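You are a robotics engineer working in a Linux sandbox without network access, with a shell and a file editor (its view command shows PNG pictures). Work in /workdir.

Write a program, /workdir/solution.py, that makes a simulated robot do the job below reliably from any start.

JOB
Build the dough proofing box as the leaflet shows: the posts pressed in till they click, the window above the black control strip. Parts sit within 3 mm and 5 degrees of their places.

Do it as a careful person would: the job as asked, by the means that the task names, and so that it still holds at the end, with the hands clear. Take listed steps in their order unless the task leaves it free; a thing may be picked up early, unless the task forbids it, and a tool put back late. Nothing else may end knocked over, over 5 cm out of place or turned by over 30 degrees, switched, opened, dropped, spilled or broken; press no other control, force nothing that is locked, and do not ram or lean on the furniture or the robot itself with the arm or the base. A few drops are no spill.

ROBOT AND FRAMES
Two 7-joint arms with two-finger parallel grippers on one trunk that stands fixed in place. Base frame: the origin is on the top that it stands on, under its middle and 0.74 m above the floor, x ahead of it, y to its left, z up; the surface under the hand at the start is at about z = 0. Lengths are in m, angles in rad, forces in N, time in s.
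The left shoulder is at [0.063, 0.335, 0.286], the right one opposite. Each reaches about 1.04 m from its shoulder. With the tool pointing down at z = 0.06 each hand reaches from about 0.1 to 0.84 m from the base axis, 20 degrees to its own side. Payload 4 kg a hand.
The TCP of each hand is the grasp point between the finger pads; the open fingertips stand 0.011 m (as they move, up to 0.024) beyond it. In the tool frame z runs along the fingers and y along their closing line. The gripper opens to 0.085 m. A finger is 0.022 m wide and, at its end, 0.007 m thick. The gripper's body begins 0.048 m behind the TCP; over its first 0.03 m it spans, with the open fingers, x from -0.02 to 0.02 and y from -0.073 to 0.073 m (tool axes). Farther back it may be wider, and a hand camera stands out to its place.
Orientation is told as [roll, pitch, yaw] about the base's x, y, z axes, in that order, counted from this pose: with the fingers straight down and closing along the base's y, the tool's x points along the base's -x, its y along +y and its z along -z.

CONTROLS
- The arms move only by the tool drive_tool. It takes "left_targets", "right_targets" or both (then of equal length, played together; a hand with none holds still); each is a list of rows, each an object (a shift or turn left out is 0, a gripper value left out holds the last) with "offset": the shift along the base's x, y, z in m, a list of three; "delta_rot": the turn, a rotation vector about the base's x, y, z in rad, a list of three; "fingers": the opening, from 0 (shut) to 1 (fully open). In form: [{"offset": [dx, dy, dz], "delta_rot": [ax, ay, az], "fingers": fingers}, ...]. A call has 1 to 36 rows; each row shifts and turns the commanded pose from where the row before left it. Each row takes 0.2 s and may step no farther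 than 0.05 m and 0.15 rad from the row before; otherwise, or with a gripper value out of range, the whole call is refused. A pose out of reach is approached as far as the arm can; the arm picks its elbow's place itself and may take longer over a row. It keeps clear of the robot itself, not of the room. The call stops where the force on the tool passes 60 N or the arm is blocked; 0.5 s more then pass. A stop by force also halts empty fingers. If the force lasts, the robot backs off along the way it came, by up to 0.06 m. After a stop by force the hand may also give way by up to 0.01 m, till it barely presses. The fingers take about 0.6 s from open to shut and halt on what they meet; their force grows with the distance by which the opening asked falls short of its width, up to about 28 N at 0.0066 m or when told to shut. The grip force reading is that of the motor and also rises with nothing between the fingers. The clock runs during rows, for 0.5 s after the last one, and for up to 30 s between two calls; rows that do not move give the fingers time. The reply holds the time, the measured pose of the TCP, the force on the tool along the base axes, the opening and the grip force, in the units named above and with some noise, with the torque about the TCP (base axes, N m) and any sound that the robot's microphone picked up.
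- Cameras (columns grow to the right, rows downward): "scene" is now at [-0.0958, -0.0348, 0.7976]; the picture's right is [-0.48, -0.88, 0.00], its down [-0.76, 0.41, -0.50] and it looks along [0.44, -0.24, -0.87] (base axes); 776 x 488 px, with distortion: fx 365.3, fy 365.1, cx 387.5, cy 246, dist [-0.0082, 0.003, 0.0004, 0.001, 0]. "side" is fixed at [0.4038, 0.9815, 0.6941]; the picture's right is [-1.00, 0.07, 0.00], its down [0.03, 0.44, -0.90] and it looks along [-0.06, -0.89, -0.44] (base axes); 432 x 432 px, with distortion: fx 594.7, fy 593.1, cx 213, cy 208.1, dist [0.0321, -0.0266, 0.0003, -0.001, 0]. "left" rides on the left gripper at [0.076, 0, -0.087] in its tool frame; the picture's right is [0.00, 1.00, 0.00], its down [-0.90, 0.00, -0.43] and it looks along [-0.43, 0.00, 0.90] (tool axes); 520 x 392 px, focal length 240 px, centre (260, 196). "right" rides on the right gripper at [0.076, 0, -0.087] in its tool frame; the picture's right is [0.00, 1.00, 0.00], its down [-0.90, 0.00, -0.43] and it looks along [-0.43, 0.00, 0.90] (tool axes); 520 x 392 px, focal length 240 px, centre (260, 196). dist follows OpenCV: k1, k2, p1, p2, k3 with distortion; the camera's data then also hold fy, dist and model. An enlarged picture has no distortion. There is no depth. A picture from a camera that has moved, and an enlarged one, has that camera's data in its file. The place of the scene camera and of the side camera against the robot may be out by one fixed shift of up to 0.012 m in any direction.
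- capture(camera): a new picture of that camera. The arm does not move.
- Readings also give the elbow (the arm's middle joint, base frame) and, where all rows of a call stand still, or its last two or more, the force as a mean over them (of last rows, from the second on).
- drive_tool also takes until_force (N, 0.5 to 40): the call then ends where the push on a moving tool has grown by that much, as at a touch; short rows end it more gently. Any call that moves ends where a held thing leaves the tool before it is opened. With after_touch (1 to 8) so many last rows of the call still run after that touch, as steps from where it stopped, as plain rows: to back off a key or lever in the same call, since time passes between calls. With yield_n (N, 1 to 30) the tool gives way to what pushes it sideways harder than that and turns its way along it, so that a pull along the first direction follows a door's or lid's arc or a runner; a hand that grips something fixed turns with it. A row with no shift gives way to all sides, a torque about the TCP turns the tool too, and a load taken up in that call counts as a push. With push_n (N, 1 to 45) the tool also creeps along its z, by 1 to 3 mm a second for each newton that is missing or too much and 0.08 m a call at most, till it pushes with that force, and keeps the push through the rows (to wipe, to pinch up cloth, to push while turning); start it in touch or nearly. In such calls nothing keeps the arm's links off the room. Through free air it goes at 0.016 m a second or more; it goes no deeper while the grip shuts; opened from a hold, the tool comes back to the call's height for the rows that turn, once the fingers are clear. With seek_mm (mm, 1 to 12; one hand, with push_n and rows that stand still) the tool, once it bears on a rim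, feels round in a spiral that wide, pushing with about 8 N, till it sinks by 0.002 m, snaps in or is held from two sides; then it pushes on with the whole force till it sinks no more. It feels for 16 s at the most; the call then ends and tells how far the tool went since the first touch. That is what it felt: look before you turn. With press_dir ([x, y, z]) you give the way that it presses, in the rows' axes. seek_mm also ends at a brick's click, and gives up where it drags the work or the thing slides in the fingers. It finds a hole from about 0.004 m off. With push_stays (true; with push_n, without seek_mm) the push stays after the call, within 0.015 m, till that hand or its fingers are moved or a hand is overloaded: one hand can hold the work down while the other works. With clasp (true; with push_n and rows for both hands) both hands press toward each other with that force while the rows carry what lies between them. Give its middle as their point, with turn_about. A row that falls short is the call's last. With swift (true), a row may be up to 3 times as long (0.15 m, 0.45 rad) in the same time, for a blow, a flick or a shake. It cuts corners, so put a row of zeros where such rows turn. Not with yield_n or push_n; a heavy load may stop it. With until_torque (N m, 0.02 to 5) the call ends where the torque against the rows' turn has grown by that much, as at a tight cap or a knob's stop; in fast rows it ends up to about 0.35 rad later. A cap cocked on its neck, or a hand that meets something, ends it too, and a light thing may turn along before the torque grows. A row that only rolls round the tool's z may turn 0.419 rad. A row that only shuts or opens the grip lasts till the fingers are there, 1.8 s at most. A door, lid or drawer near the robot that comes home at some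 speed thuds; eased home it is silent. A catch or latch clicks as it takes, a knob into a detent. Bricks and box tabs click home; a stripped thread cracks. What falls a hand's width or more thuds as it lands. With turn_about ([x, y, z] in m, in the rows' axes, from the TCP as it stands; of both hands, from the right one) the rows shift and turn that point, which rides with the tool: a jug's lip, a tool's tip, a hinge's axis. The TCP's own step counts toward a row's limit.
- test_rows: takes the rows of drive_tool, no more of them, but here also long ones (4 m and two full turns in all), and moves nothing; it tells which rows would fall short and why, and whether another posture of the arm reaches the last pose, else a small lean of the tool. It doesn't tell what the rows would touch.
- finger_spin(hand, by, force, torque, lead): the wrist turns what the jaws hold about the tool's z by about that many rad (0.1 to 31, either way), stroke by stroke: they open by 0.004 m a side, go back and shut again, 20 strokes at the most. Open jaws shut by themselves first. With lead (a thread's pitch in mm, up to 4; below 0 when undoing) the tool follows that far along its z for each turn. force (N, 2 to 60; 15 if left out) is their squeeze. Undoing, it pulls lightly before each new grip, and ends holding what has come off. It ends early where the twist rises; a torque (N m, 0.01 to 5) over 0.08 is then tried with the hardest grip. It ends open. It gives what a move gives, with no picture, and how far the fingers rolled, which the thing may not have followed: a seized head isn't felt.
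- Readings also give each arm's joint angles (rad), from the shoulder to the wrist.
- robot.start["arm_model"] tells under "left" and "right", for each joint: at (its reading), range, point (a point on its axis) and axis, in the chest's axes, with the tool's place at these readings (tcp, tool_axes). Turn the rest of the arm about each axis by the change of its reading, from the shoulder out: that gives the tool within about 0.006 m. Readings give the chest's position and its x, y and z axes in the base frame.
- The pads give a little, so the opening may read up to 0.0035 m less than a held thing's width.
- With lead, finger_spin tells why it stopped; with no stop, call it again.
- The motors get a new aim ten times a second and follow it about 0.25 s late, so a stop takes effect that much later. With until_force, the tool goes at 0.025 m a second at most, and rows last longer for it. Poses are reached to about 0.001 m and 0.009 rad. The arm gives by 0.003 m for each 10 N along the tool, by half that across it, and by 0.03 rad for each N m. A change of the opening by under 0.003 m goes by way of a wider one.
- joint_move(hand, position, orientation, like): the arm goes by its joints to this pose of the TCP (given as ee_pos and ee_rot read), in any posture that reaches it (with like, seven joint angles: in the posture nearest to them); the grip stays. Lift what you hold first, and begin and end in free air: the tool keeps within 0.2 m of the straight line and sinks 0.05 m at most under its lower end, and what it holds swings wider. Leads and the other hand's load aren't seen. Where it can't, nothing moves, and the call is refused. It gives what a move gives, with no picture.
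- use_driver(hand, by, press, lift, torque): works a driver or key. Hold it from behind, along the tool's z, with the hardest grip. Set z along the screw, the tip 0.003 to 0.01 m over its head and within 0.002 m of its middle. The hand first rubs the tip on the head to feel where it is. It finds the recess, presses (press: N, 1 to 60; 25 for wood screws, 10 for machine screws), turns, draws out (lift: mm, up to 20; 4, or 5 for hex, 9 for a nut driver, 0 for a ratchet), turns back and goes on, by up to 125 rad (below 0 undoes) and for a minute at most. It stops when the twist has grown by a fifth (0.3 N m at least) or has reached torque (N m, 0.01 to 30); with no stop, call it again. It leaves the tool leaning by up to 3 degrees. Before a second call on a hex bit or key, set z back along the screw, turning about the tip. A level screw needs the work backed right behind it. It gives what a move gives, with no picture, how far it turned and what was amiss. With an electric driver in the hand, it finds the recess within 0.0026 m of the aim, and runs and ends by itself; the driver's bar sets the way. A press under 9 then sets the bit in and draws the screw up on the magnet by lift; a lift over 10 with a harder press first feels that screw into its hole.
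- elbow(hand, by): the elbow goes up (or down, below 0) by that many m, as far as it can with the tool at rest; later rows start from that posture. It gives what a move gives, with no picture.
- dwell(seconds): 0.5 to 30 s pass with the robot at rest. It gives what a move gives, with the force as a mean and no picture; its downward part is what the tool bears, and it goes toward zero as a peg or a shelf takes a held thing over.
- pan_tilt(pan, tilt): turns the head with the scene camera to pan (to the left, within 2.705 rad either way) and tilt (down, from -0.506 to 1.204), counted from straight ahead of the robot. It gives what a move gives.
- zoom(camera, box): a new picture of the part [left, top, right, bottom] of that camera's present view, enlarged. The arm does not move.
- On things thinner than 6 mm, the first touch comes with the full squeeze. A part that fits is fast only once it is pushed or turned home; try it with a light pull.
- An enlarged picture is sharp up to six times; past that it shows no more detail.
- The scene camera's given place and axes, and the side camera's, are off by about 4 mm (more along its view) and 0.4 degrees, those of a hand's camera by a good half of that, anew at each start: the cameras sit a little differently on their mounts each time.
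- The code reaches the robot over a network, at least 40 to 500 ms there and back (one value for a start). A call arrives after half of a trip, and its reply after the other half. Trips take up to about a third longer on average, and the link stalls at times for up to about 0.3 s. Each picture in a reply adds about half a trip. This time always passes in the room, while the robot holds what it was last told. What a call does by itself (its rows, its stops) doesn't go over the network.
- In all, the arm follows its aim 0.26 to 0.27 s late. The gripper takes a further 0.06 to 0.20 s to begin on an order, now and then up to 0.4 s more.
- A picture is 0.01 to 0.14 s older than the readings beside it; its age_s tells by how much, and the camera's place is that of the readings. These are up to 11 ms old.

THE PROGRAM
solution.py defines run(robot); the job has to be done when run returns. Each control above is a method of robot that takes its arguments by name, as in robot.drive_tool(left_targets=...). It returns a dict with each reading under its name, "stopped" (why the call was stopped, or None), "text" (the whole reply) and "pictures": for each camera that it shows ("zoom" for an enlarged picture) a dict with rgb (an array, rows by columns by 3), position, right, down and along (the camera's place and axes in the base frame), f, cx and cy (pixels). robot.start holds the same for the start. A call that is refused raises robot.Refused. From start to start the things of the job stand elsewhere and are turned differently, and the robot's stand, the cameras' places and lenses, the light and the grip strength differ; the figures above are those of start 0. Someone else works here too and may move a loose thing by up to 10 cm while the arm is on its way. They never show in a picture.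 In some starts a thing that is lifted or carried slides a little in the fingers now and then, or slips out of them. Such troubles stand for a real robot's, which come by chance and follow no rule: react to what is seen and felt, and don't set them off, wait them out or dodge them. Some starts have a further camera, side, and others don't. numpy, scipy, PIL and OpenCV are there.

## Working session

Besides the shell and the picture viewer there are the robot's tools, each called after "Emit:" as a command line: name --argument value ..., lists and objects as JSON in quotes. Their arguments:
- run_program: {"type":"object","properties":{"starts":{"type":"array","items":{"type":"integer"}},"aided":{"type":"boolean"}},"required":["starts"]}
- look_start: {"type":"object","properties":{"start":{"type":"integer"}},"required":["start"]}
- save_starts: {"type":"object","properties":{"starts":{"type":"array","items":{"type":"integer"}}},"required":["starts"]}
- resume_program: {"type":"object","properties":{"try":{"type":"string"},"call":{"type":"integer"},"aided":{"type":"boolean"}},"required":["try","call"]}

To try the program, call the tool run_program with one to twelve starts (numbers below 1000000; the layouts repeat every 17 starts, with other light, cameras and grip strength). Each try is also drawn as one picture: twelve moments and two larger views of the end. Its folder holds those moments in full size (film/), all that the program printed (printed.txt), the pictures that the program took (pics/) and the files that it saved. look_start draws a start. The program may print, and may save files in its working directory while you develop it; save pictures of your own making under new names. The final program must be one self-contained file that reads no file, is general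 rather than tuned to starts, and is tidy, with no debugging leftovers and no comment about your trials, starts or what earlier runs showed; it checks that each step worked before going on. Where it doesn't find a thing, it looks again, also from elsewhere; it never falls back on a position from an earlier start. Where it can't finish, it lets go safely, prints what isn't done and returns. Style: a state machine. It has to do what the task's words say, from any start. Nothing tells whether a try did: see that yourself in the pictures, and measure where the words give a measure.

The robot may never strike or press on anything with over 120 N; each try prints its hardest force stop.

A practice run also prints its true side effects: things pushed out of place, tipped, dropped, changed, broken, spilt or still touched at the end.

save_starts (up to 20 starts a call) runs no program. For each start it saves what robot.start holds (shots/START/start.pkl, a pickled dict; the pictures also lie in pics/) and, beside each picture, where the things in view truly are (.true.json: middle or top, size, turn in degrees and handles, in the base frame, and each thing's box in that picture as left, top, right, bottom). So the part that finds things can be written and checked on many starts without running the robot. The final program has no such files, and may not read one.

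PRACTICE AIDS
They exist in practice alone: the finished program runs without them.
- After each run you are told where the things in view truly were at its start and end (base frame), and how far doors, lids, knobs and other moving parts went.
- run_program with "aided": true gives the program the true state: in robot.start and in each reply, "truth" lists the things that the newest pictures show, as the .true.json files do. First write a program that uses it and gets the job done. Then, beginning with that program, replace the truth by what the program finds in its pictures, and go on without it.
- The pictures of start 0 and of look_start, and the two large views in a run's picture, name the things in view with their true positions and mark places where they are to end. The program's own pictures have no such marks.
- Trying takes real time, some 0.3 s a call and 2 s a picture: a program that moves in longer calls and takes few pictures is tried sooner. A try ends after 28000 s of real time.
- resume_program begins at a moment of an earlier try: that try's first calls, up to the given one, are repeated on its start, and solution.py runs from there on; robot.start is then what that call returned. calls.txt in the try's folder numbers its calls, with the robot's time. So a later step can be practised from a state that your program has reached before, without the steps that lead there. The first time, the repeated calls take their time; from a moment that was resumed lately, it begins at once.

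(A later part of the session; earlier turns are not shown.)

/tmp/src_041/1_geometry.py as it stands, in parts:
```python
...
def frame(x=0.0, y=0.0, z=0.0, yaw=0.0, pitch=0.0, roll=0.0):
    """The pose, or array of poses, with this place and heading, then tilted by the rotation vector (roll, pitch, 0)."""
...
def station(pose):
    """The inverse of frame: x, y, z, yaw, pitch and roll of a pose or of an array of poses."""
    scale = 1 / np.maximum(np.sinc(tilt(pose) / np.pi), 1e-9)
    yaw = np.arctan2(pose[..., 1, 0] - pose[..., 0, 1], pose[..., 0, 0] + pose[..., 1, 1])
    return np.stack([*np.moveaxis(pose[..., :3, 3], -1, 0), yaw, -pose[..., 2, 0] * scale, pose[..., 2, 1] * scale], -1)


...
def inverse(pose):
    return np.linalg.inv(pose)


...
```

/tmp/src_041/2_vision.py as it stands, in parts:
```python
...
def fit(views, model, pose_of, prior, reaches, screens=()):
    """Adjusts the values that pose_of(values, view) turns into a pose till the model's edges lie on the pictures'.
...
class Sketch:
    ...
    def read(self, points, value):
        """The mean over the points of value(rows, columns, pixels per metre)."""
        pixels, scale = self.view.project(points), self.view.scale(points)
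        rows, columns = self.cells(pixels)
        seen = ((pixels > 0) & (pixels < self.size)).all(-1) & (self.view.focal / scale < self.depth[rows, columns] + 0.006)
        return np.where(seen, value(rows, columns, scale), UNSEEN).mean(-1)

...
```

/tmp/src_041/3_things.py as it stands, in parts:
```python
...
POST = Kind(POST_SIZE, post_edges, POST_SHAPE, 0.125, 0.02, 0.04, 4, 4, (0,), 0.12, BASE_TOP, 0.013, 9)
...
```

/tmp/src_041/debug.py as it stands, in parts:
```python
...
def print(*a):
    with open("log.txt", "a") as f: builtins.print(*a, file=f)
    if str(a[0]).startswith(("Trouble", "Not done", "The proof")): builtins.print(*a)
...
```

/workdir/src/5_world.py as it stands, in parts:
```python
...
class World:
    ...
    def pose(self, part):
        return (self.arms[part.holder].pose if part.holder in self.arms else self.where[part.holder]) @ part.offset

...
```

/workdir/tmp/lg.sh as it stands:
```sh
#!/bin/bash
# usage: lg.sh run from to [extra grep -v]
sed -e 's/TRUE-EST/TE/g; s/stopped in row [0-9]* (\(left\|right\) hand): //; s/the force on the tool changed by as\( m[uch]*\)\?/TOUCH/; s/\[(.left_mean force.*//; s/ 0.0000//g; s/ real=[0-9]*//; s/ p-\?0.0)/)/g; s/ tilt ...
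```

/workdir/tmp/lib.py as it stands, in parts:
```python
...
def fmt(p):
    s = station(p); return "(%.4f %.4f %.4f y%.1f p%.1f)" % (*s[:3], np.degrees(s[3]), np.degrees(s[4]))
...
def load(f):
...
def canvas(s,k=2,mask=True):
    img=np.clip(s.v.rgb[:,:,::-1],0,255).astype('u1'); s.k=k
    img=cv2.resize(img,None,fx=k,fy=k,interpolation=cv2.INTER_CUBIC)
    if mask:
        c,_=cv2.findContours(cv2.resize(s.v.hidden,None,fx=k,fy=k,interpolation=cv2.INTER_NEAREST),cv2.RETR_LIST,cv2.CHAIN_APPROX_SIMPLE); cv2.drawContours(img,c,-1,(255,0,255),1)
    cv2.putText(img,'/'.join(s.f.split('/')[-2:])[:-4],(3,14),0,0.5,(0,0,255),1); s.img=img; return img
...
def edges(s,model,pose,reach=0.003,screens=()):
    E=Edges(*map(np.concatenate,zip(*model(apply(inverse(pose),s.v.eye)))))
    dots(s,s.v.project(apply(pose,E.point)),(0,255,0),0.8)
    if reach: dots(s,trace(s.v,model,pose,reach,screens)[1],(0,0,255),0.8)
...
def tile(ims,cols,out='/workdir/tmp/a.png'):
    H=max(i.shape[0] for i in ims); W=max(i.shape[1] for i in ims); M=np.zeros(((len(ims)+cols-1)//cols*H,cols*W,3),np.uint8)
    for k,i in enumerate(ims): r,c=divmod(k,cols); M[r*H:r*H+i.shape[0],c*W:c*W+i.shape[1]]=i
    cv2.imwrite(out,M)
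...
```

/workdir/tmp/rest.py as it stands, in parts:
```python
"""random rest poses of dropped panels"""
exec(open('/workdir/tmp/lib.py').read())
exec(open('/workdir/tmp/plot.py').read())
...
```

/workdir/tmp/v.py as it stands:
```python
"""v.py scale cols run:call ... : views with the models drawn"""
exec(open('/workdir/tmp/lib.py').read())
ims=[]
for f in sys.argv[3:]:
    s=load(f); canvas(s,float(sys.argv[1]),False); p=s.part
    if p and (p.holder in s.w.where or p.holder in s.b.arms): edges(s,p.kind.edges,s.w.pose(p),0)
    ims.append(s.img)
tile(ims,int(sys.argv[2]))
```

```bash
cd /workdir; bash tmp/lg.sh 042_start1005 255 325 | grep -v "find " | cut -c1-190; echo; bash tmp/lg.sh 042_start1011 125 203 | grep -v "find " | cut -c1-190
```

```text
 #255 measure panel stand 1.00/28 w1.00 [ 0.2 -0.1 0. 2.1] 
 #255 measure panel stand 1.00/20 w1.00 [-0.9 -1.1 -0. 25.7] 
 #257 l (0.3122 0.4251 0.1172 y99.1 p17.3) F [-0.2, -0.1, 0.0] T [-0.01, 0.01, 0.01] op 0.0321 
 #261 l (0.3148 0.4246 0.1165 y98.5 p17.3) F [0.4, 0.1, -0.1] T [0.02, 0.01, -0.01] op 0.0041 
#261 t=540 LIFT side panel 2
#262 t=542 CARRY side panel 2
 seat (0.0950 0.0340 y-90.0) hand (0.1812 0.2216 0.2912 y-87.8 p17.6)
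#264 t=553 ALIGN side panel 2
 #265 measure base 0.96/152 w0.94 [-0.4 0.1 0.2 -1.1] 
 #266 hold 0.00 nominal fit p0.1
 #268 l (0.1813 0.2211 0.2634 y-88.2 p17.4) F [-0.2, -0.3, -0.3] T [0.05, -0.01, 0.01] op 0.0041 
 #269 l (0.1815 0.2203 0.2622 y-88.2 p17.3) F [0.3, -0.4, 0.2] T [-0.03, -0.01, 0.01] op 0.0041 TOUCH 
 #270 hold 0.00 nominal fit p0.1
 over seat 119.7 False
#270 t=560 RETRY side panel 2
 nudge [-1.7 0. ] aim error [ 0.4023 -0.6363]
#274 t=567 ALIGN side panel 2
 #275 measure base 0.90/147 w0.83 [-0.3 -0.1 0.3 0.3] 
 #276 hold 0.00 nominal fit p0.1
 #278 l (0.1813 0.2191 0.2696 y-88.2 p17.3) F [-0.2, -0.4, -0.8] T [-0.01, 0.0, 0.0] op 0.0041 
 #282 l (0.1818 0.2186 0.2604 y-88.2 p17.2) F [-0.2, -0.1, -0.7] T [-0.1, -0.01, 0.02] op 0.0041 TOUCH 
 #283 hold 0.00 nominal fit p0.1
 over seat 113.2 False
#283 t=580 RETRY side panel 2
Trouble: the side panel 2 may have turned in the fingers
#287 t=586 RECOVER side panel 2
#287 t=586 INSPECT side panel 2
 #289 measure base 0.86/323 w0.70 [ 0.8 -0.3 0.5 0.6] 
 #289 measure base 0.86/327 w0.68 [-0.3 -1.3 0.5 0.6] 
 #292 slip [-0.8 -2.4 -0.3] 0.99/142 w0.98 
 #295 slip [ 6.6 -3.3 -0.7] 0.92/133 w0.70 
#295 t=606 CARRY side panel 2
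 #297 l (0.1818 0.2192 0.2991 y-87.9 p16.9) F [-0.4, 0.0, 0.7] T [0.02, 0.03, 0.03] op 0.0041 
 seat (0.0950 0.0340 y-90.0) hand (0.1818 0.2192 0.2991 y-87.9 p16.9)
#297 t=618 ALIGN side panel 2
 #298 measure base 0.93/194 w0.90 [-0.6 0.2 0.3 -0.2] 
 #299 hold 0.00 nominal fit p-0.0
 #301 l (0.1799 0.2191 0.2707 y-88.3 p16.5) F [0.2, 0.1, -1.2] T [0.0, 0.01, -0.05] op 0.0041 
 #305 l (0.1811 0.2200 0.2580 y-88.3 p16.6) F [0.5, 0.1, 0.2] T [-0.05, 0.03, 0.03] op 0.0041 
 #306 l (0.1813 0.2186 0.2268 y-88.2 p16.6) F [-0.9, -0.1, 0.8] T [0.01, -0.02, 0.01] op 0.0041 
 #307 l (0.1813 0.2193 0.1969 y-88.2 p16.8) F [0.6, 0.2, -0.8] T [0.03, 0.02, -0.01] op 0.0041 
 #308 l (0.1815 0.2191 0.1669 y-87.8 p16.9) F [-0.3, 0.0, -1.3] T [-0.01, 0.07, 0.01] op 0.0041 
 #309 l (0.1814 0.2186 0.1496 y-88.2 p16.8) F [0.1, 0.4, 0.8] T [-0.07, 0.0, -0.03] op 0.0041 TOUCH 
 over seat -0.5 False
 #310 l (0.1814 0.2186 0.1496 y-88.2 p16.8) F [0.0, 0.0, 0.1] T [0.01, -0.01, 0.03] op 0.032 
#310 t=644 TAMP side panel 2
 #312 l (0.1812 0.2191 0.1916 y-88.3 p16.7) F [-0.4, -0.1, 0.7] T [0.0, 0.01, -0.03] op 0.0 
 #313 l (0.1819 0.2180 0.1745 y-88.3 p16.7) F [0.1, 0.0, 1.0] T [-0.03, -0.02, 0.03] op 0.0 TOUCH 
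 tamp True 0.9
 #315 measure base 0.93/298 w0.84 [ 0. 0.4 0.6 -0. ] 
 #315 measure base 0.92/302 w0.80 [ 1. 1.3 0.5 -0.1] 
 placed side panel 2 fit 0.92/302 [ 1. 1.3 0.5 -0.1]
 plan Fetch left cost 2.70 reach(0.0000 0.1060 y180.0) grip(0.0000 0.1060 y180.0) 
#315 t=654 APPROACH window
 #319 measure panel stand 1.00/81 w1.00 [ 1. 1.4 -1.3 -1.6] 
 #319 measure panel stand 1.00/70 w1.00 [-0.2 0.6 -1.1 22.4] 
 #321 measure panel stand 1.00/49 w1.00 [-0.1 -0.1 -0.3 1.2] 
 #321 measure panel stand 1.00/49 w1.00 [-1.2 -0.9 -0.3 1.2] 
 #323 l (0.2733 0.4176 0.1152 y98.8 p0.1) F [-0.3, 0.0, 0.4] T [-0.01, -0.01, 0.0] op 0.0321 

#125 t=225 ALIGN post 2
 #126 measure base 1.00/119 w1.00 [ 0.1 -0.4 -0.1 0.6] 
 #127 hold 0.96 nominal fit p-0.7
 #129 r (0.3066 -0.1107 0.1771 y82.0 p-0.6) F [-0.1, -0.1, -1.0] T [-0.02, -0.01, 0.01] op 0.0199 
 #133 r (0.3056 -0.1110 0.1633 y81.7 p-1.1) F [-0.2, 0.1, -0.9] T [0.02, 0.03, 0.0] op 0.0199 
 #134 r (0.3064 -0.1104 0.1587 y81.8 p-0.9) F [-0.1, -1.4, 1.5] T [-0.03, 0.02, -0.02] op 0.0199 TOUCH 
 over seat 7.7 False
#134 t=240 PRESS post 2
 #135 r (0.3066 -0.1111 0.1587 y81.7 p-0.9) F [0.8, -1.8, 0.9] T [-0.07, 0.07, 0.03] op 0.0199 TOUCH 
 #136 r (0.3071 -0.1104 0.1587 y81.7 p-0.9) F [-0.2, 0.0, 1.7] T [-0.02, -0.02, -0.01] op 0.0199 TOUCH 
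 #137 r (0.3083 -0.1095 0.1585 y81.9 p-1.1) F [0.2, -1.3, 2.5] T [0.0, 0.01, 0.0] op 0.0199 TOUCH 
 over seat 7.5 False
#137 t=246 RETRY post 2
 nudge [0. 0.] aim error [-2.2732 1.392 ]
#138 t=249 ALIGN post 2
 #139 measure base 1.00/129 w1.00 [ 0.1 0. -0.2 0.1] 
 #140 hold 0.85 nominal fit p-0.9
 #142 r (0.3069 -0.1100 0.1706 y82.0 p-1.1) F [0.6, -0.1, -1.2] T [-0.01, 0.02, -0.04] op 0.0199 
 #146 r (0.3075 -0.1102 0.1584 y81.9 p-1.1) F [-0.8, 0.1, 0.7] T [0.02, 0.03, -0.01] op 0.0199 
 #147 r (0.3077 -0.1099 0.1584 y82.0 p-1.1) F [-0.5, -0.6, 0.7] T [-0.04, 0.05, 0.0] op 0.0199 TOUCH 
 over seat 12.8 False
#147 t=263 PRESS post 2
 #148 r (0.3079 -0.1101 0.1584 y82.0 p-1.1) F [-0.3, 0.2, 1.1] T [-0.06, 0.02, 0.01] op 0.0199 TOUCH 
 #149 r (0.3080 -0.1103 0.1585 y82.0 p-1.1) F [0.4, 0.6, 0.8] T [0.01, 0.0, 0.01] op 0.0199 TOUCH 
 #150 r (0.3090 -0.1076 0.1578 y82.0 p-1.6) F [-0.3, 0.3, 2.3] T [-0.04, -0.04, 0.02] op 0.0199 TOUCH 
 over seat 12.2 False
#150 t=270 RETRY post 2
 nudge [2. 0.] aim error [-5.1326 2.1265]
#151 t=272 ALIGN post 2
 #152 measure base 1.00/129 w1.00 [ 0.1 -0.1 -0.2 0.4] 
 #153 hold 0.56 nominal fit p-0.9
 #155 r (0.3062 -0.1129 0.1723 y82.0 p-0.8) F [0.2, 0.2, -0.4] T [0.0, 0.01, -0.01] op 0.0199 
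 #159 r (0.3058 -0.1111 0.1577 y82.0 p-0.8) F [0.5, 0.2, -0.7] T [0.03, 0.0, 0.01] op 0.0199 
 #160 r (0.3061 -0.1108 0.1568 y81.9 p-0.7) F [-0.1, 1.6, -0.2] T [0.01, -0.04, -0.02] op 0.0199 TOUCH 
 over seat 11.2 False
#160 t=286 PRESS post 2
 #161 r (0.3057 -0.1106 0.1568 y81.9 p-0.6) F [1.3, -0.5, 0.9] T [0.02, -0.03, -0.03] op 0.0199 TOUCH 
 #162 r (0.3072 -0.1074 0.1559 y82.0 p-1.1) F [-0.7, 0.1, 1.8] T [-0.04, 0.03, -0.01] op 0.0199 TOUCH 
 #163 r (0.3092 -0.1014 0.1529 y82.2 p-2.2) F [-3.9, 6.8, 32.3] T [0.1, 0.44, 0.02] op 0.0199 
 over seat 7.3 False
#163 t=293 RETRY post 2
 nudge [-2. 0.] aim error [-4.9047 0.6298]
#164 t=296 ALIGN post 2
 #165 measure base 1.00/119 w1.00 [ 0.1 0.1 -0.3 -0. ] 
 #166 hold 0.39 nominal fit p-0.9
 #168 r (0.3060 -0.1082 0.1708 y82.0 p-0.7) F [0.0, 0.1, -0.7] T [-0.04, -0.03, -0.01] op 0.0199 
 #172 r (0.3063 -0.1086 0.1576 y82.0 p-1.2) F [-0.5, 0.2, -0.5] T [-0.06, -0.05, 0.0] op 0.0199 
 #173 r (0.3074 -0.1081 0.1544 y82.0 p-0.9) F [-0.5, 0.1, 2.0] T [-0.04, 0.02, -0.02] op 0.0199 TOUCH 
 over seat 8.8 False
#173 t=309 PRESS post 2
 #174 r (0.3077 -0.1080 0.1544 y82.0 p-0.9) F [-0.4, 0.5, 1.0] T [-0.02, 0.03, 0.01] op 0.0199 TOUCH 
 #175 r (0.3081 -0.1044 0.1535 y82.0 p-1.1) F [-1.0, 0.7, 1.3] T [-0.03, 0.02, -0.02] op 0.0199 TOUCH 
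 #176 r (0.3103 -0.0979 0.1501 y82.1 p-2.1) F [-4.4, 7.4, 32.7] T [0.05, 0.48, -0.1] op 0.0199 
 over seat 4.5 False
#176 t=316 RETRY post 2
 nudge [0. 2.] aim error [-5.9047 1.0194]
#177 t=318 ALIGN post 2
 #178 measure base 1.00/121 w1.00 [-0.2 -0. -0.1 -0.1] 
 #179 hold 0.43 nominal fit p-0.9
 #181 r (0.3092 -0.1102 0.1724 y82.0 p-1.2) F [0.1, 0.8, 0.3] T [-0.04, -0.02, -0.03] op 0.0199 
 #185 r (0.3085 -0.1099 0.1567 y82.0 p-0.7) F [0.0, -0.3, 0.4] T [0.0, -0.01, -0.01] op 0.0199 
 #186 r (0.3089 -0.1120 0.1419 y81.9 p-0.3) F [-0.6, -3.3, 2.5] T [-0.28, 0.04, 0.0] op 0.0199 
 over seat -3.7 False
#186 t=333 PRESS post 2
 #187 r (0.3086 -0.1113 0.1322 y81.9 p-0.3) F [-0.6, -2.7, 5.5] T [-0.38, 0.12, -0.01] op 0.0199 
 #188 r (0.3082 -0.1119 0.1175 y81.9) F [-0.9, -5.0, 3.8] T [-0.46, 0.03, 0.02] op 0.0199 
 #189 r (0.3105 -0.1063 0.1059 y82.0 p-1.0) F [-0.6, 2.5, 14.5] T [-0.28, 0.21, -0.05] op 0.0199 
 over seat -39.7 False
#189 t=341 RETRY post 2
 nudge [ 0. -2.] aim error [-1.496 1.6798]
#190 t=344 ALIGN post 2
 #191 measure base 1.00/116 w1.00 [ 0.1 0.1 -0.3 0.3] 
 #192 hold 0.17 UNSEEN nominal fit p-0.9
 #194 r (0.3035 -0.1091 0.1710 y81.9 p-1.0) F [0.7, -0.1, -0.9] T [0.0, 0.04, 0.01] op 0.0199 
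 #198 r (0.3048 -0.1110 0.1591 y81.9 p-1.0) F [0.2, 0.1, -0.7] T [0.02, 0.03, -0.01] op 0.0199 
 #199 r (0.3051 -0.1097 0.1402 y82.0 p-0.9) F [-0.5, 0.3, -0.6] T [0.0, -0.03, -0.02] op 0.0199 
 over seat -5.4 False
#199 t=359 PRESS post 2
 #200 r (0.3041 -0.1101 0.1299 y82.0 p-0.9) F [-0.1, 0.0, 0.4] T [-0.02, 0.01, -0.01] op 0.0 
 #201 r (0.3041 -0.1101 0.1298 y82.0 p-0.9) F [-0.4, -0.1, 0.3] T [-0.01, 0.01, 0.01] op 0.0 the held thing left the tool; the comma 
 #202 r (0.3036 -0.1099 0.1127 y82.0 p-0.9) F [-0.3, 0.3, 0.0] T [-0.02, -0.02, 0.01] op 0.0 
Trouble: the post 2 has left the fingers
#202 t=364 LOST post 2
#203 t=367 LOCATE post 2
```

```bash
cd /workdir; bash tmp/lg.sh 042_start1011 108 126 | grep -v "find " | cut -c1-190; python3 tmp/v.py 0.9 4 042_start1011:{126,127,139,140,153,166,179,192}; grep -n "^13[3-7]\|^ *13[3-7]" runs/042_start1011/calls.txt | cut -c1-300
```

```text
 #109 r (0.3256 0.0268 0.1503 y82.2 p0.3) F [0.5, -0.1, 0.0] T [0.01, 0.01, -0.02] op 0.0203 
 #110 r (0.3255 0.0273 0.1392 y82.2 p0.7) F [0.0, -3.7, 11.6] T [-0.07, -0.05, 0.03] op 0.0203 [('heard', 'snap')]
 over seat 0.7 True
#110 t=202 PRESS post 1
 over seat 0.7 True
 #111 r (0.3255 0.0272 0.1392 y82.2 p0.7) F [-0.2, -0.2, 0.4] T [0.02, -0.01, 0.0] op 0.0402 
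 #113 measure base 1.00/150 w1.00 [ 0.1 0.6 -0.3 0.2] 
 #113 measure base 1.00/156 w1.00 [-0.7 -0.6 -0.3 0.1] 
 placed post 1 fit 1.00/156 [-0.7 -0.6 -0.3 0.1]
 plan Fetch right cost 0.11 reach(0.0000 0.1250 y180.0) grip(0.0000 0.1250 y180.0) 
#113 t=206 APPROACH post 2
 #115 measure post stand 0.98/90 w0.85 [-0.5 0.2 0. -0.5] 
 #115 measure post stand 0.98/90 w0.85 [-1.3 -0.9 0. 24.5] 
 #117 measure post stand 0.99/81 w0.67 [ 1.3 -0.2 -0.1 -0.5] 
 #117 measure post stand 0.99/82 w0.75 [-1.7 0.4 -0.1 24.4] 
 #119 r (0.4405 0.1938 0.1329 y84.7 p-0.1) F [-0.9, 0.0, -0.4] T [0.01, 0.01, 0.0] op 0.0402 
 #123 r (0.4398 0.1945 0.1330 y84.8 p-0.1) F [-0.8, 0.7, 0.6] T [-0.01, 0.01, 0.01] op 0.0199 
#123 t=218 LIFT post 2
#124 t=220 CARRY post 2
 seat (0.0950 -0.0700 0.0140 y-90.0) hand (0.3054 -0.1118 0.2237 y82.0 p-0.2)
#125 t=225 ALIGN post 2
 #126 measure base 1.00/119 w1.00 [ 0.1 -0.4 -0.1 0.6] 
133:133 237.1 s drive_tool
134:134 239.5 s drive_tool
135:135 241.2 s drive_tool
136:136 243.5 s drive_tool
137:137 246.4 s drive_tool
```

View /workdir/tmp/a.png

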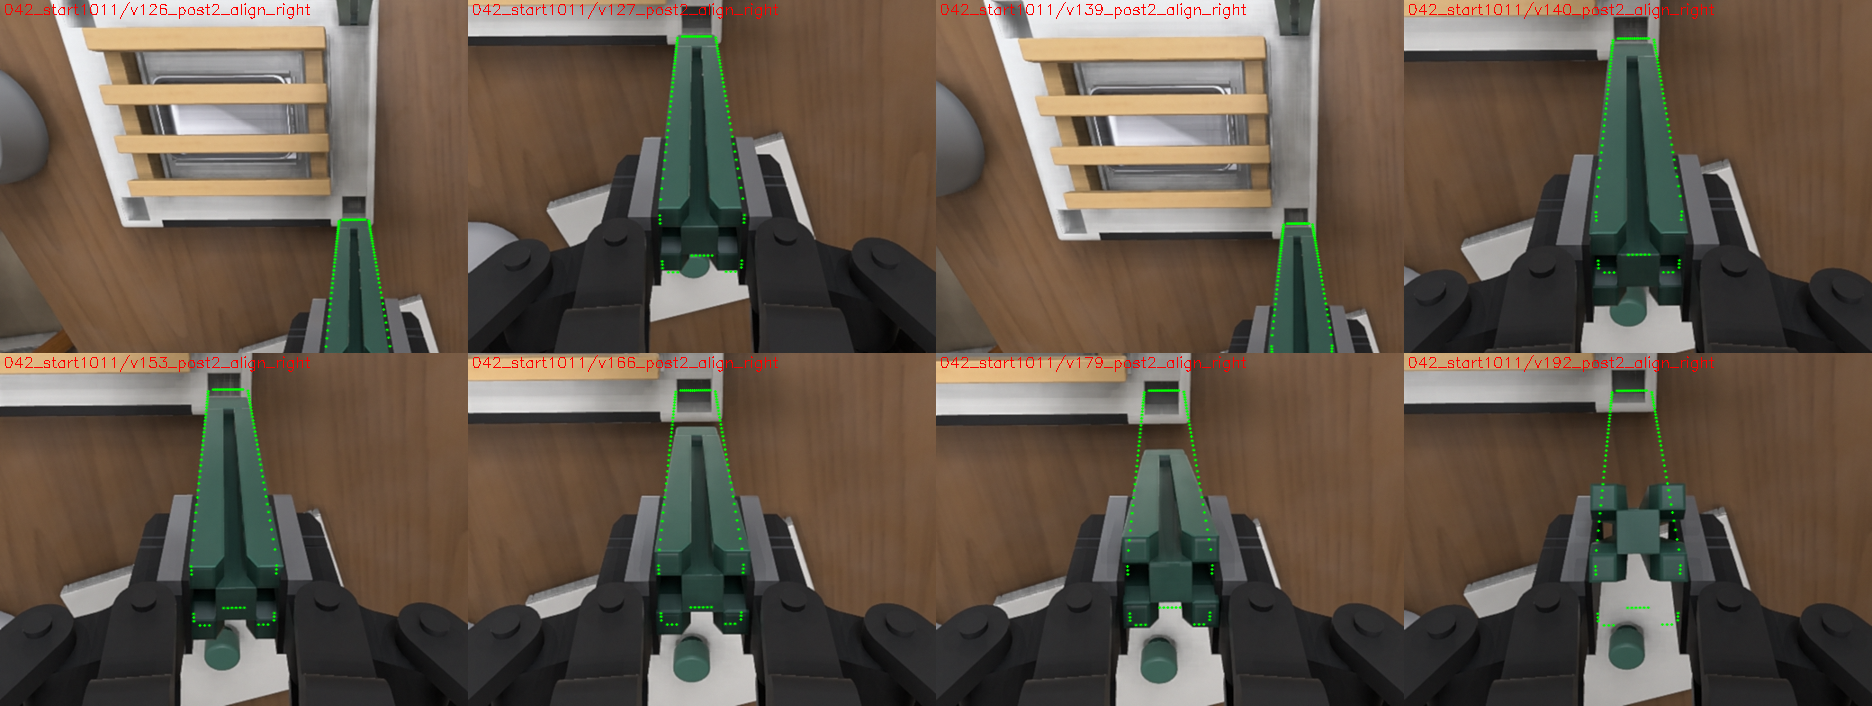

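```bash
cd /workdir; cat > tmp/x.py <<'E'
exec(open('/workdir/tmp/lib.py').read())
ims=[]
for n in (104,127,140,153,166,179):
    fs=sorted(glob.glob('/workdir/runs/042_start1011/v%03d*'%n)) or sorted(glob.glob('/workdir/runs/042_start1011/v*post1_align*'))[1:]
    s=load(fs[0]); p=s.part; hand=s.b.arms[p.holder].pose; off=frame(z=-0.125,yaw=0); 
    R=[]
    for dz in np.arange(-0.008,0.024,0.004):
        for pit in np.arange(-0.3,0.31,0.05):
            st=hand@frame(z=-dz,pitch=pit)
            r=fit([s.v],POST.edges,lambda v,_: st@frame(*v)@off,(0.003,0.0003,0.003,0.005,0.04,0.005),(0.003,0.0015,0.0008)); R.append(r)
    R.sort(key=lambda r:-r.support-0.1*r.weakest); print(n,'was',fmt(p.offset@inverse(POST.centre)@frame(z=0.135+0.0675-0.01)))
    seen=[]
    for r in R[:30]:
        q=station(inverse(hand)@r.pose@inverse(off)); foot=(inverse(hand)@r.pose)[:3,3]
        if any(np.abs(q-o).max()<0.004 for o in seen): continue
        seen.append(q); print('   %.2f w%.2f n%d'%(r.support,r.weakest,r.count),np.round(q[:3]*1e3,1),'p%.1f'%np.degrees(q[4]),'foot',np.round(foot*1e3,1))
        if len(seen)>2: break
    canvas(s,2,False); edges(s,POST.edges,R[0].pose,0); ims.append(s.img[:720,330:720])
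tile(ims,6)
E
python3 tmp/x.py
```

```text
104 was (-0.0000 0.0000 0.0001 y-180.0 p0.3)
   1.00 w1.00 n76 [ 1.6  0.1 -7.1] p1.6 foot [  -1.9   -0.4 -132.1]
   0.99 w0.98 n71 [-0.3  0.1  0.3] p-0.4 foot [   0.5   -0.3 -124.7]
   0.92 w0.78 n70 [ 1.8  0.1 -8.7] p1.9 foot [  -2.4   -0.4 -133.7]
127 was (-0.0001 0.0000 0.0000 y-180.0 p-0.1)
   1.00 w1.00 n70 [2.3 0.2 1.9] p3.7 foot [  -5.7    0.1 -122.8]
   1.00 w1.00 n76 [ -0.9   0.1 -11.1] p1.0 foot [  -3.1    0.1 -136.1]
   0.89 w0.78 n68 [ -0.9   0.1 -12.9] p1.2 foot [  -3.6    0.2 -137.9]
140 was (-0.0017 0.0001 -0.0120 y-180.0 p-0.7)
   1.00 w1.00 n76 [  0.1   0.3 -10.3] p2.5 foot [  -5.4    1.  -135.2]
   0.96 w0.94 n69 [-1.4  0.3 -1.7] p0.6 foot [  -2.6    1.  -126.7]
   0.84 w0.67 n59 [2.2 0.3 1.9] p4.4 foot [  -7.4    0.9 -122.7]
153 was (-0.0023 0.0003 -0.0066 y-180.0 p-0.9)
   0.94 w0.91 n66 [-2.1  0.1 -2.4] p2.3 foot [  -7.1    1.  -127.3]
   0.89 w0.84 n68 [ -0.3   0.1 -11.1] p4.5 foot [ -10.1    0.9 -135.7]
   0.87 w0.78 n61 [2.2 0.1 2. ] p6.3 foot [ -11.5    0.7 -122.3]
166 was (-0.0023 0.0003 -0.0066 y-180.0 p-0.9)
   0.95 w0.88 n62 [4.4 0.1 3.1] p13.3 foot [ -24.3    0.5 -118.6]
   0.86 w0.67 n57 [3.6 0.1 2.2] p12.9 foot [ -24.4    0.5 -119.6]
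   0.80 w0.56 n49 [3.1 0.1 9.1] p11.6 foot [ -22.1    0.5 -113.4]
179 was (-0.0023 0.0003 -0.0066 y-180.0 p-0.9)
   0.84 w0.68 n52 [5.6 0.2 2.3] p18.4 foot [ -33.8    0.9 -116.3]
   0.74 w0.48 n48 [ 4.2  0.3 -5.3] p19.2 foot [ -37.     0.9 -123.3]
   0.59 w0.59 n41 [ -0.2   0.3 -11.6] p16.8 foot [ -36.4    0.8 -131.2]
```

View /workdir/tmp/a.png

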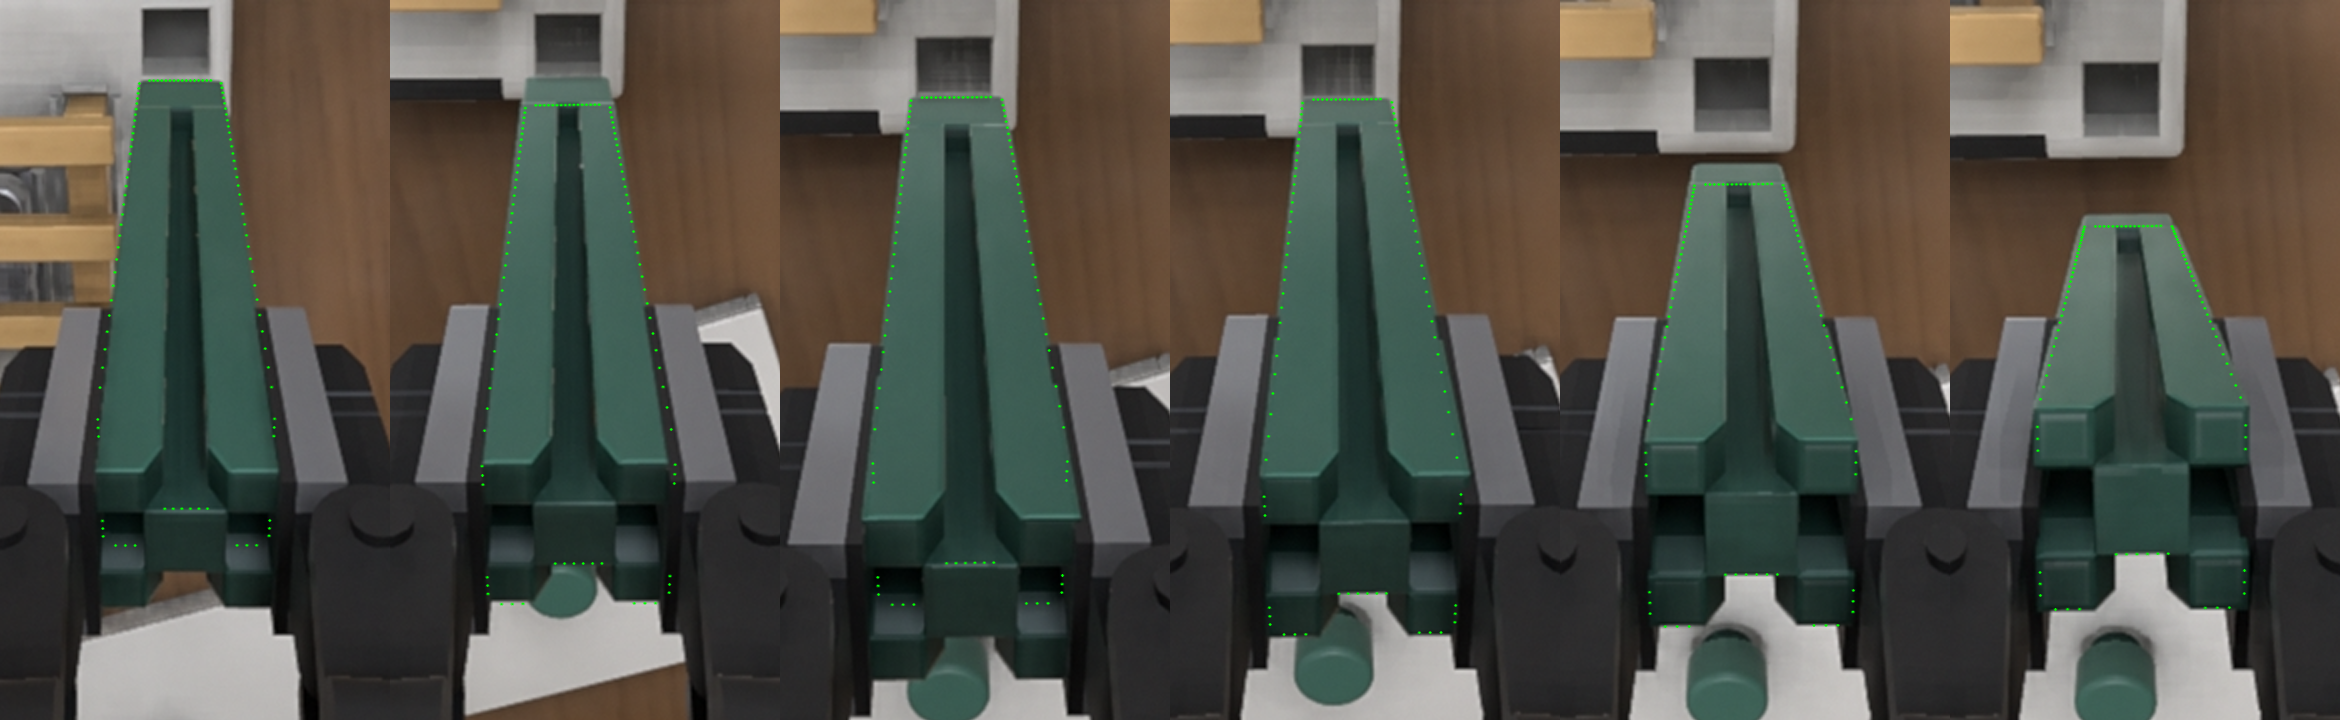

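```bash
cd /workdir; sed -n 76,175p src/2_vision.py; python3 - <<'E'
import glob,re,collections
c=collections.Counter()
for f in sorted(glob.glob('/workdir/runs/0[2-4]*/log.txt')):
    L=open(f).read().split('\n')
    for i,l in enumerate(L):
        if ' PRESS ' in l:
            j=i+1; k=0; cl=False
            while L[j].startswith('      #'): k+=1; cl|='snap' in L[j]; j+=1
            c[(k,cl)]+=1
print(c)
E
ls runs/*/v*post?_align*.pkl | wc -l
```

```text
        return image


def sample(image, pixels):
    """The image at the pixels, not a number outside it."""
    flat = (pixels.reshape(-1, 2) - 0.5).astype(np.float32)
    rows = np.concatenate([flat, np.zeros((-len(flat) % 1024, 2), np.float32)]).reshape(-1, 1024, 2)
    values = cv2.remap(image, np.clip(rows, -9, 9999), None, cv2.INTER_LINEAR, borderValue=(np.nan,) * 3)
    return values.reshape(-1, *image.shape[2:])[:len(flat)].reshape(pixels.shape[:-1] + image.shape[2:])


def match(view, cues, layers, places, unseen, stride=1):
    """How well the cues fit, from below 0 to 1, at each place (x, y, z, yaw)."""
    turn, shift = view.to_camera[:3, :3].astype(np.float32), view.to_camera[:3, 3].astype(np.float32)
    places = places.astype(np.float32)
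    origin = (places[:, :3] @ turn.T + shift)[:, None]
    cos, sin = np.cos(places[:, 3:]), np.sin(places[:, 3:])
    axes = np.stack([cos * turn[:, 0] + sin * turn[:, 1], cos * turn[:, 1] - sin * turn[:, 0],
                     np.broadcast_to(turn[:, 2], (len(places), 3))], 1)

    def look_up(image, points):
        points = points[::stride].astype(np.float32)
        local = origin + points.reshape(-1, 3) @ axes
        pixels = local[..., :2] * (view.focal / np.maximum(local[..., 2:], 1e-3)) + view.centre.astype(np.float32)
        return sample(image, pixels).reshape(len(places), len(points), -1).min(-1)

    scores = []
    for cue in cues:
        image = layers[cue.tint]
        step = (look_up(image, cue.inner) - look_up(image, cue.outer)) / cue.contrast
        scores.append(np.where(np.isnan(step), unseen, np.clip(step, -0.5, 1)).mean(1))
    return (np.mean(scores, 0) + np.min(scores, 0)) / 2


def search(view, model, places, step, turn, unseen=0.3, rounds=2):
    """The best pose and its score, among the places (x, y, z, yaw) and close around the best of them.

    model(margin) gives the cues with their points that far from the thing's edges.
    step and turn tell how far the places lie apart.
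    """
    scale = np.median(view.scale(places[::1 + len(places) // 500, :3]))
    for remaining in range(rounds, -1, -1):
        cues = model(max(step, 1.5 / scale))
        layers = {tint: view.layer(tint, 0.35 * step * scale) for tint in {cue.tint for cue in cues}}
        if len(places) > 5000:
            rough = np.concatenate([match(view, cues, layers, part, unseen, stride=5)
                                    for part in np.array_split(places, 1 + len(places) // 20000)])
            places = places[np.argsort(-rough)[:4000]]
        scores = match(view, cues, layers, places, unseen)
        if not remaining:
            break
        step, turn = step / 2, turn / 2
        nearby = grid(spread(2 * step, 5), spread(2 * step, 5), 0, spread(2 * turn, 5))
        places = (places[np.argsort(-scores)[:16], None] + nearby).reshape(-1, 4)
    return frame(*places[np.argmax(scores)]), float(scores.max())


def stacked(points, shifts):
    return points[:, None] + np.array(shifts, float)


def outline(half_x, half_y, heights, margin, count=7):
    """Pairs of points just inside and just outside a block that spans these heights."""
    def ring(offset):
        return stacked(np.concatenate([grid(spread(0.8 * half_x, count), both(half_y + offset), 0),
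                                       grid(both(half_x + offset), spread(0.75 * half_y, count - 2), 0)]),
                       grid(0, 0, heights))
    return ring(-margin), ring(margin)


def edge(start, end, outward, tint=(0, 0, 0), radius=0.0, spacing=0.005):
    start, end = np.array(start, float), np.array(end, float)
    count = max(2, int(np.linalg.norm(end - start) / spacing))
    points = start + np.outer((np.arange(count) + 0.5) / count, end - start)
    return Edges(points, *[np.tile(np.array(value, float), (count, 1))
                           for value in (unit(end - start), outward, [radius], tint)])


def silhouette(low, high, eye, tint, trim=0.002, radius=0.0, spacing=0.005, keep=lambda outward: True):
    """The edges that outline the box from low to high, as the eye sees it."""
    bounds = np.array([low, high], float)
    facing = np.array([eye < bounds[0], eye > bounds[1]])
    edges = []
    for axis, first, second in itertools.product(range(3), (0, 1), (0, 1)):
        across = [(axis + 1) % 3, (axis + 2) % 3]
        outward = np.zeros(3)
        outward[across] = 2 * first - 1, 2 * second - 1
        if facing[first, across[0]] != facing[second, across[1]] and keep(outward):
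            ends = bounds + np.outer([trim, -trim], np.eye(3)[axis])
            ends[:, across] = bounds[[first, second], across] - radius * outward[across]
            if ends[1, axis] > ends[0, axis]:
                edges.append(edge(*ends, outward, tint, radius, spacing))
    return edges


def moved(model, offset):
    """The edge model of a part that lies at this offset."""
    turn = offset[:3, :3].T
    return lambda eye: [line._replace(point=apply(offset, line.point), along=line.along @ turn, outward=line.outward @ turn)
                        for line in model(apply(inverse(offset), eye))]
Counter({(0, False): 209, (3, False): 57, (2, True): 2, (1, True): 2})
808
```

```bash
cd /workdir; sed -n 176,250p src/2_vision.py; python3 - <<'E'
import glob,re,collections
c=collections.Counter()
for f in sorted(glob.glob('/workdir/runs/0[2-4]*/log.txt')):
    L=open(f).read().split('\n')
    for i,l in enumerate(L):
        if ' PRESS ' in l:
            j=i+1; k=0; cl=False
            while L[j].startswith('      #'): k+=1; cl|='snap' in L[j]; j+=1
            if k: c[(f.split('/')[-2],k,cl)]+=1
print(c)
E
```

```text
def joined(*models):
    return lambda eye: [line for model in models for line in model(eye)]


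def trace(view, model, pose, reach, screens):
    """Finds a thing's edges within reach of where its pose puts them.

    Gives the edge points in the thing's frame, the pixels found for them, the edges' normals
    in the picture, and the thing's axis that each edge point runs along: of those found, and of all in view.
    """
    eye = apply(inverse(pose), view.eye)
    edges = Edges(*map(np.concatenate, zip(*model(eye))))
    side = unit(np.cross(edges.along, edges.point - eye))
    side *= np.sign((side * edges.outward).sum(1, keepdims=True))
    local = edges.point + edges.radius * side
    points = apply(pose, local)
    pixels = view.project(points)
    along = unit(view.project(apply(pose, local + 1e-4 * edges.along)) - pixels)
    normal = along[:, ::-1] * [1, -1]
    normal *= np.sign((normal * (view.project(apply(pose, local + 1e-4 * side)) - pixels)).sum(1, keepdims=True))

    span = np.clip(reach * view.scale(points), 2, 40)[:, None]
    offsets = np.arange(-np.ceil(span.max()) - 2, np.ceil(span.max()) + 2.1, 0.5)
    probes = (pixels[:, None, None] + offsets[:, None] * normal[:, None, None]
              + spread(2.5, 5)[:, None, None] * along[:, None, None])
    profile = sample(np.where(view.hidden[..., None] > 0, np.float32(np.nan), view.rgb), probes).mean(1)
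    change, offsets = profile[:, :-4] - profile[:, 4:], offsets[2:-2]
    level = (profile[:, :-4] + profile[:, 4:]).mean(-1) / 2 + 40
    strength = np.where(edges.tint.any(1, keepdims=True), (change * edges.tint[:, None]).sum(-1),
                        np.linalg.norm(change, axis=-1) / 1.7)
    visible = ~np.isnan(strength[:, np.abs(offsets) <= 2]).any(1) & (first_hit(view.eye, points - view.eye, screens) > 1)
    strength, level = np.nan_to_num(strength), np.nan_to_num(level, nan=1)
    peaks = (strength >= np.roll(strength, 1, 1)) & (strength >= np.roll(strength, -1, 1)) & (np.abs(offsets) <= span)
    merit = np.where(peaks, np.minimum(strength / level, 0.4), 0) * (1 - 0.6 * (offsets / span) ** 2)
    best = merit.argmax(1)
    rows = np.arange(len(best))
    weight = np.maximum(strength - 0.5 * strength[rows, best, None], 0) * (np.abs(offsets - offsets[best, None]) <= 2)
    found = pixels + normal * ((weight @ offsets) / np.maximum(weight.sum(1), 1e-6))[:, None]
    good = visible & (merit[rows, best] > 0.035)
    ways = np.abs(edges.along).argmax(1)
    return local[good], found[good], normal[good], ways[good], ways[visible]


Fit = namedtuple("Fit", "pose values support weakest count seen")
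POINTS_ALIKE = 6    # neighbouring edge points share their errors, so about this many count as one


def fit(views, model, pose_of, prior, reaches, screens=()):
    """Adjusts the values that pose_of(values, view) turns into a pose till the model's edges lie on the pictures'.

    prior tells how far each value is expected to be from zero. Of the edge points that
    were seen, count were met; support is their share, weakest the least share along any one axis.
    """
    prior = np.array(prior, float)
    values = np.zeros(len(prior))
    for reach in reaches:
        traces = [trace(view, model, pose_of(values, view), reach, screens) for view in views]
        scales = [view.scale(apply(pose_of(values, view), local)) for view, (local, *_) in zip(views, traces)]

        def misses(trial):
            return np.concatenate([((view.project(apply(pose_of(trial, view), local)) - found) * normal).sum(1) / scale
                                   for view, (local, found, normal, *_), scale in zip(views, traces, scales)])

        def cost(trial):
            error = misses(trial) / (reach / 4)
            return np.concatenate([np.sign(error) * np.sqrt(np.log1p(error ** 2) / POINTS_ALIKE), trial / prior])

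        values = least_squares(cost, values, x_scale=prior, max_nfev=20).x
    traced, visible = (np.concatenate(ways) for ways in list(zip(*traces))[3:])
    met, seen = (np.bincount(ways, minlength=3) for ways in (traced[np.abs(misses(values)) < reaches[-1] / 2], visible))
    support, weakest = met.sum() / max(1, seen.sum()), np.min((met + 1) / (seen + 1))
    return Fit(pose_of(values, views[0]), values, support, weakest, met.sum(), seen.sum())

Counter({('042_start1011', 3, False): 6, ('027_start41', 3, False): 4, ('028_start35', 3, False): 4, ('028_start36', 3, False): 4, ('028_start38', 3, False): 4, ('028_start43', 3, False): 4, ('028_start44', 3, False): 4, ('028_start45', 3, False): 4, ('028_start46', 3, False): 4, ('028_start47', 3, False): 4, ('028_start49', 3, False): 4, ('028_start54', 3, False): 4, ('028_start55', 3, False): 4, ('041_start91', 3, False): 3, ('027_start41', 2, True): 1, ('029_start35', 1, True): 1, ('041_start91', 2, True): 1, ('042_start1015', 1, True): 1})
```

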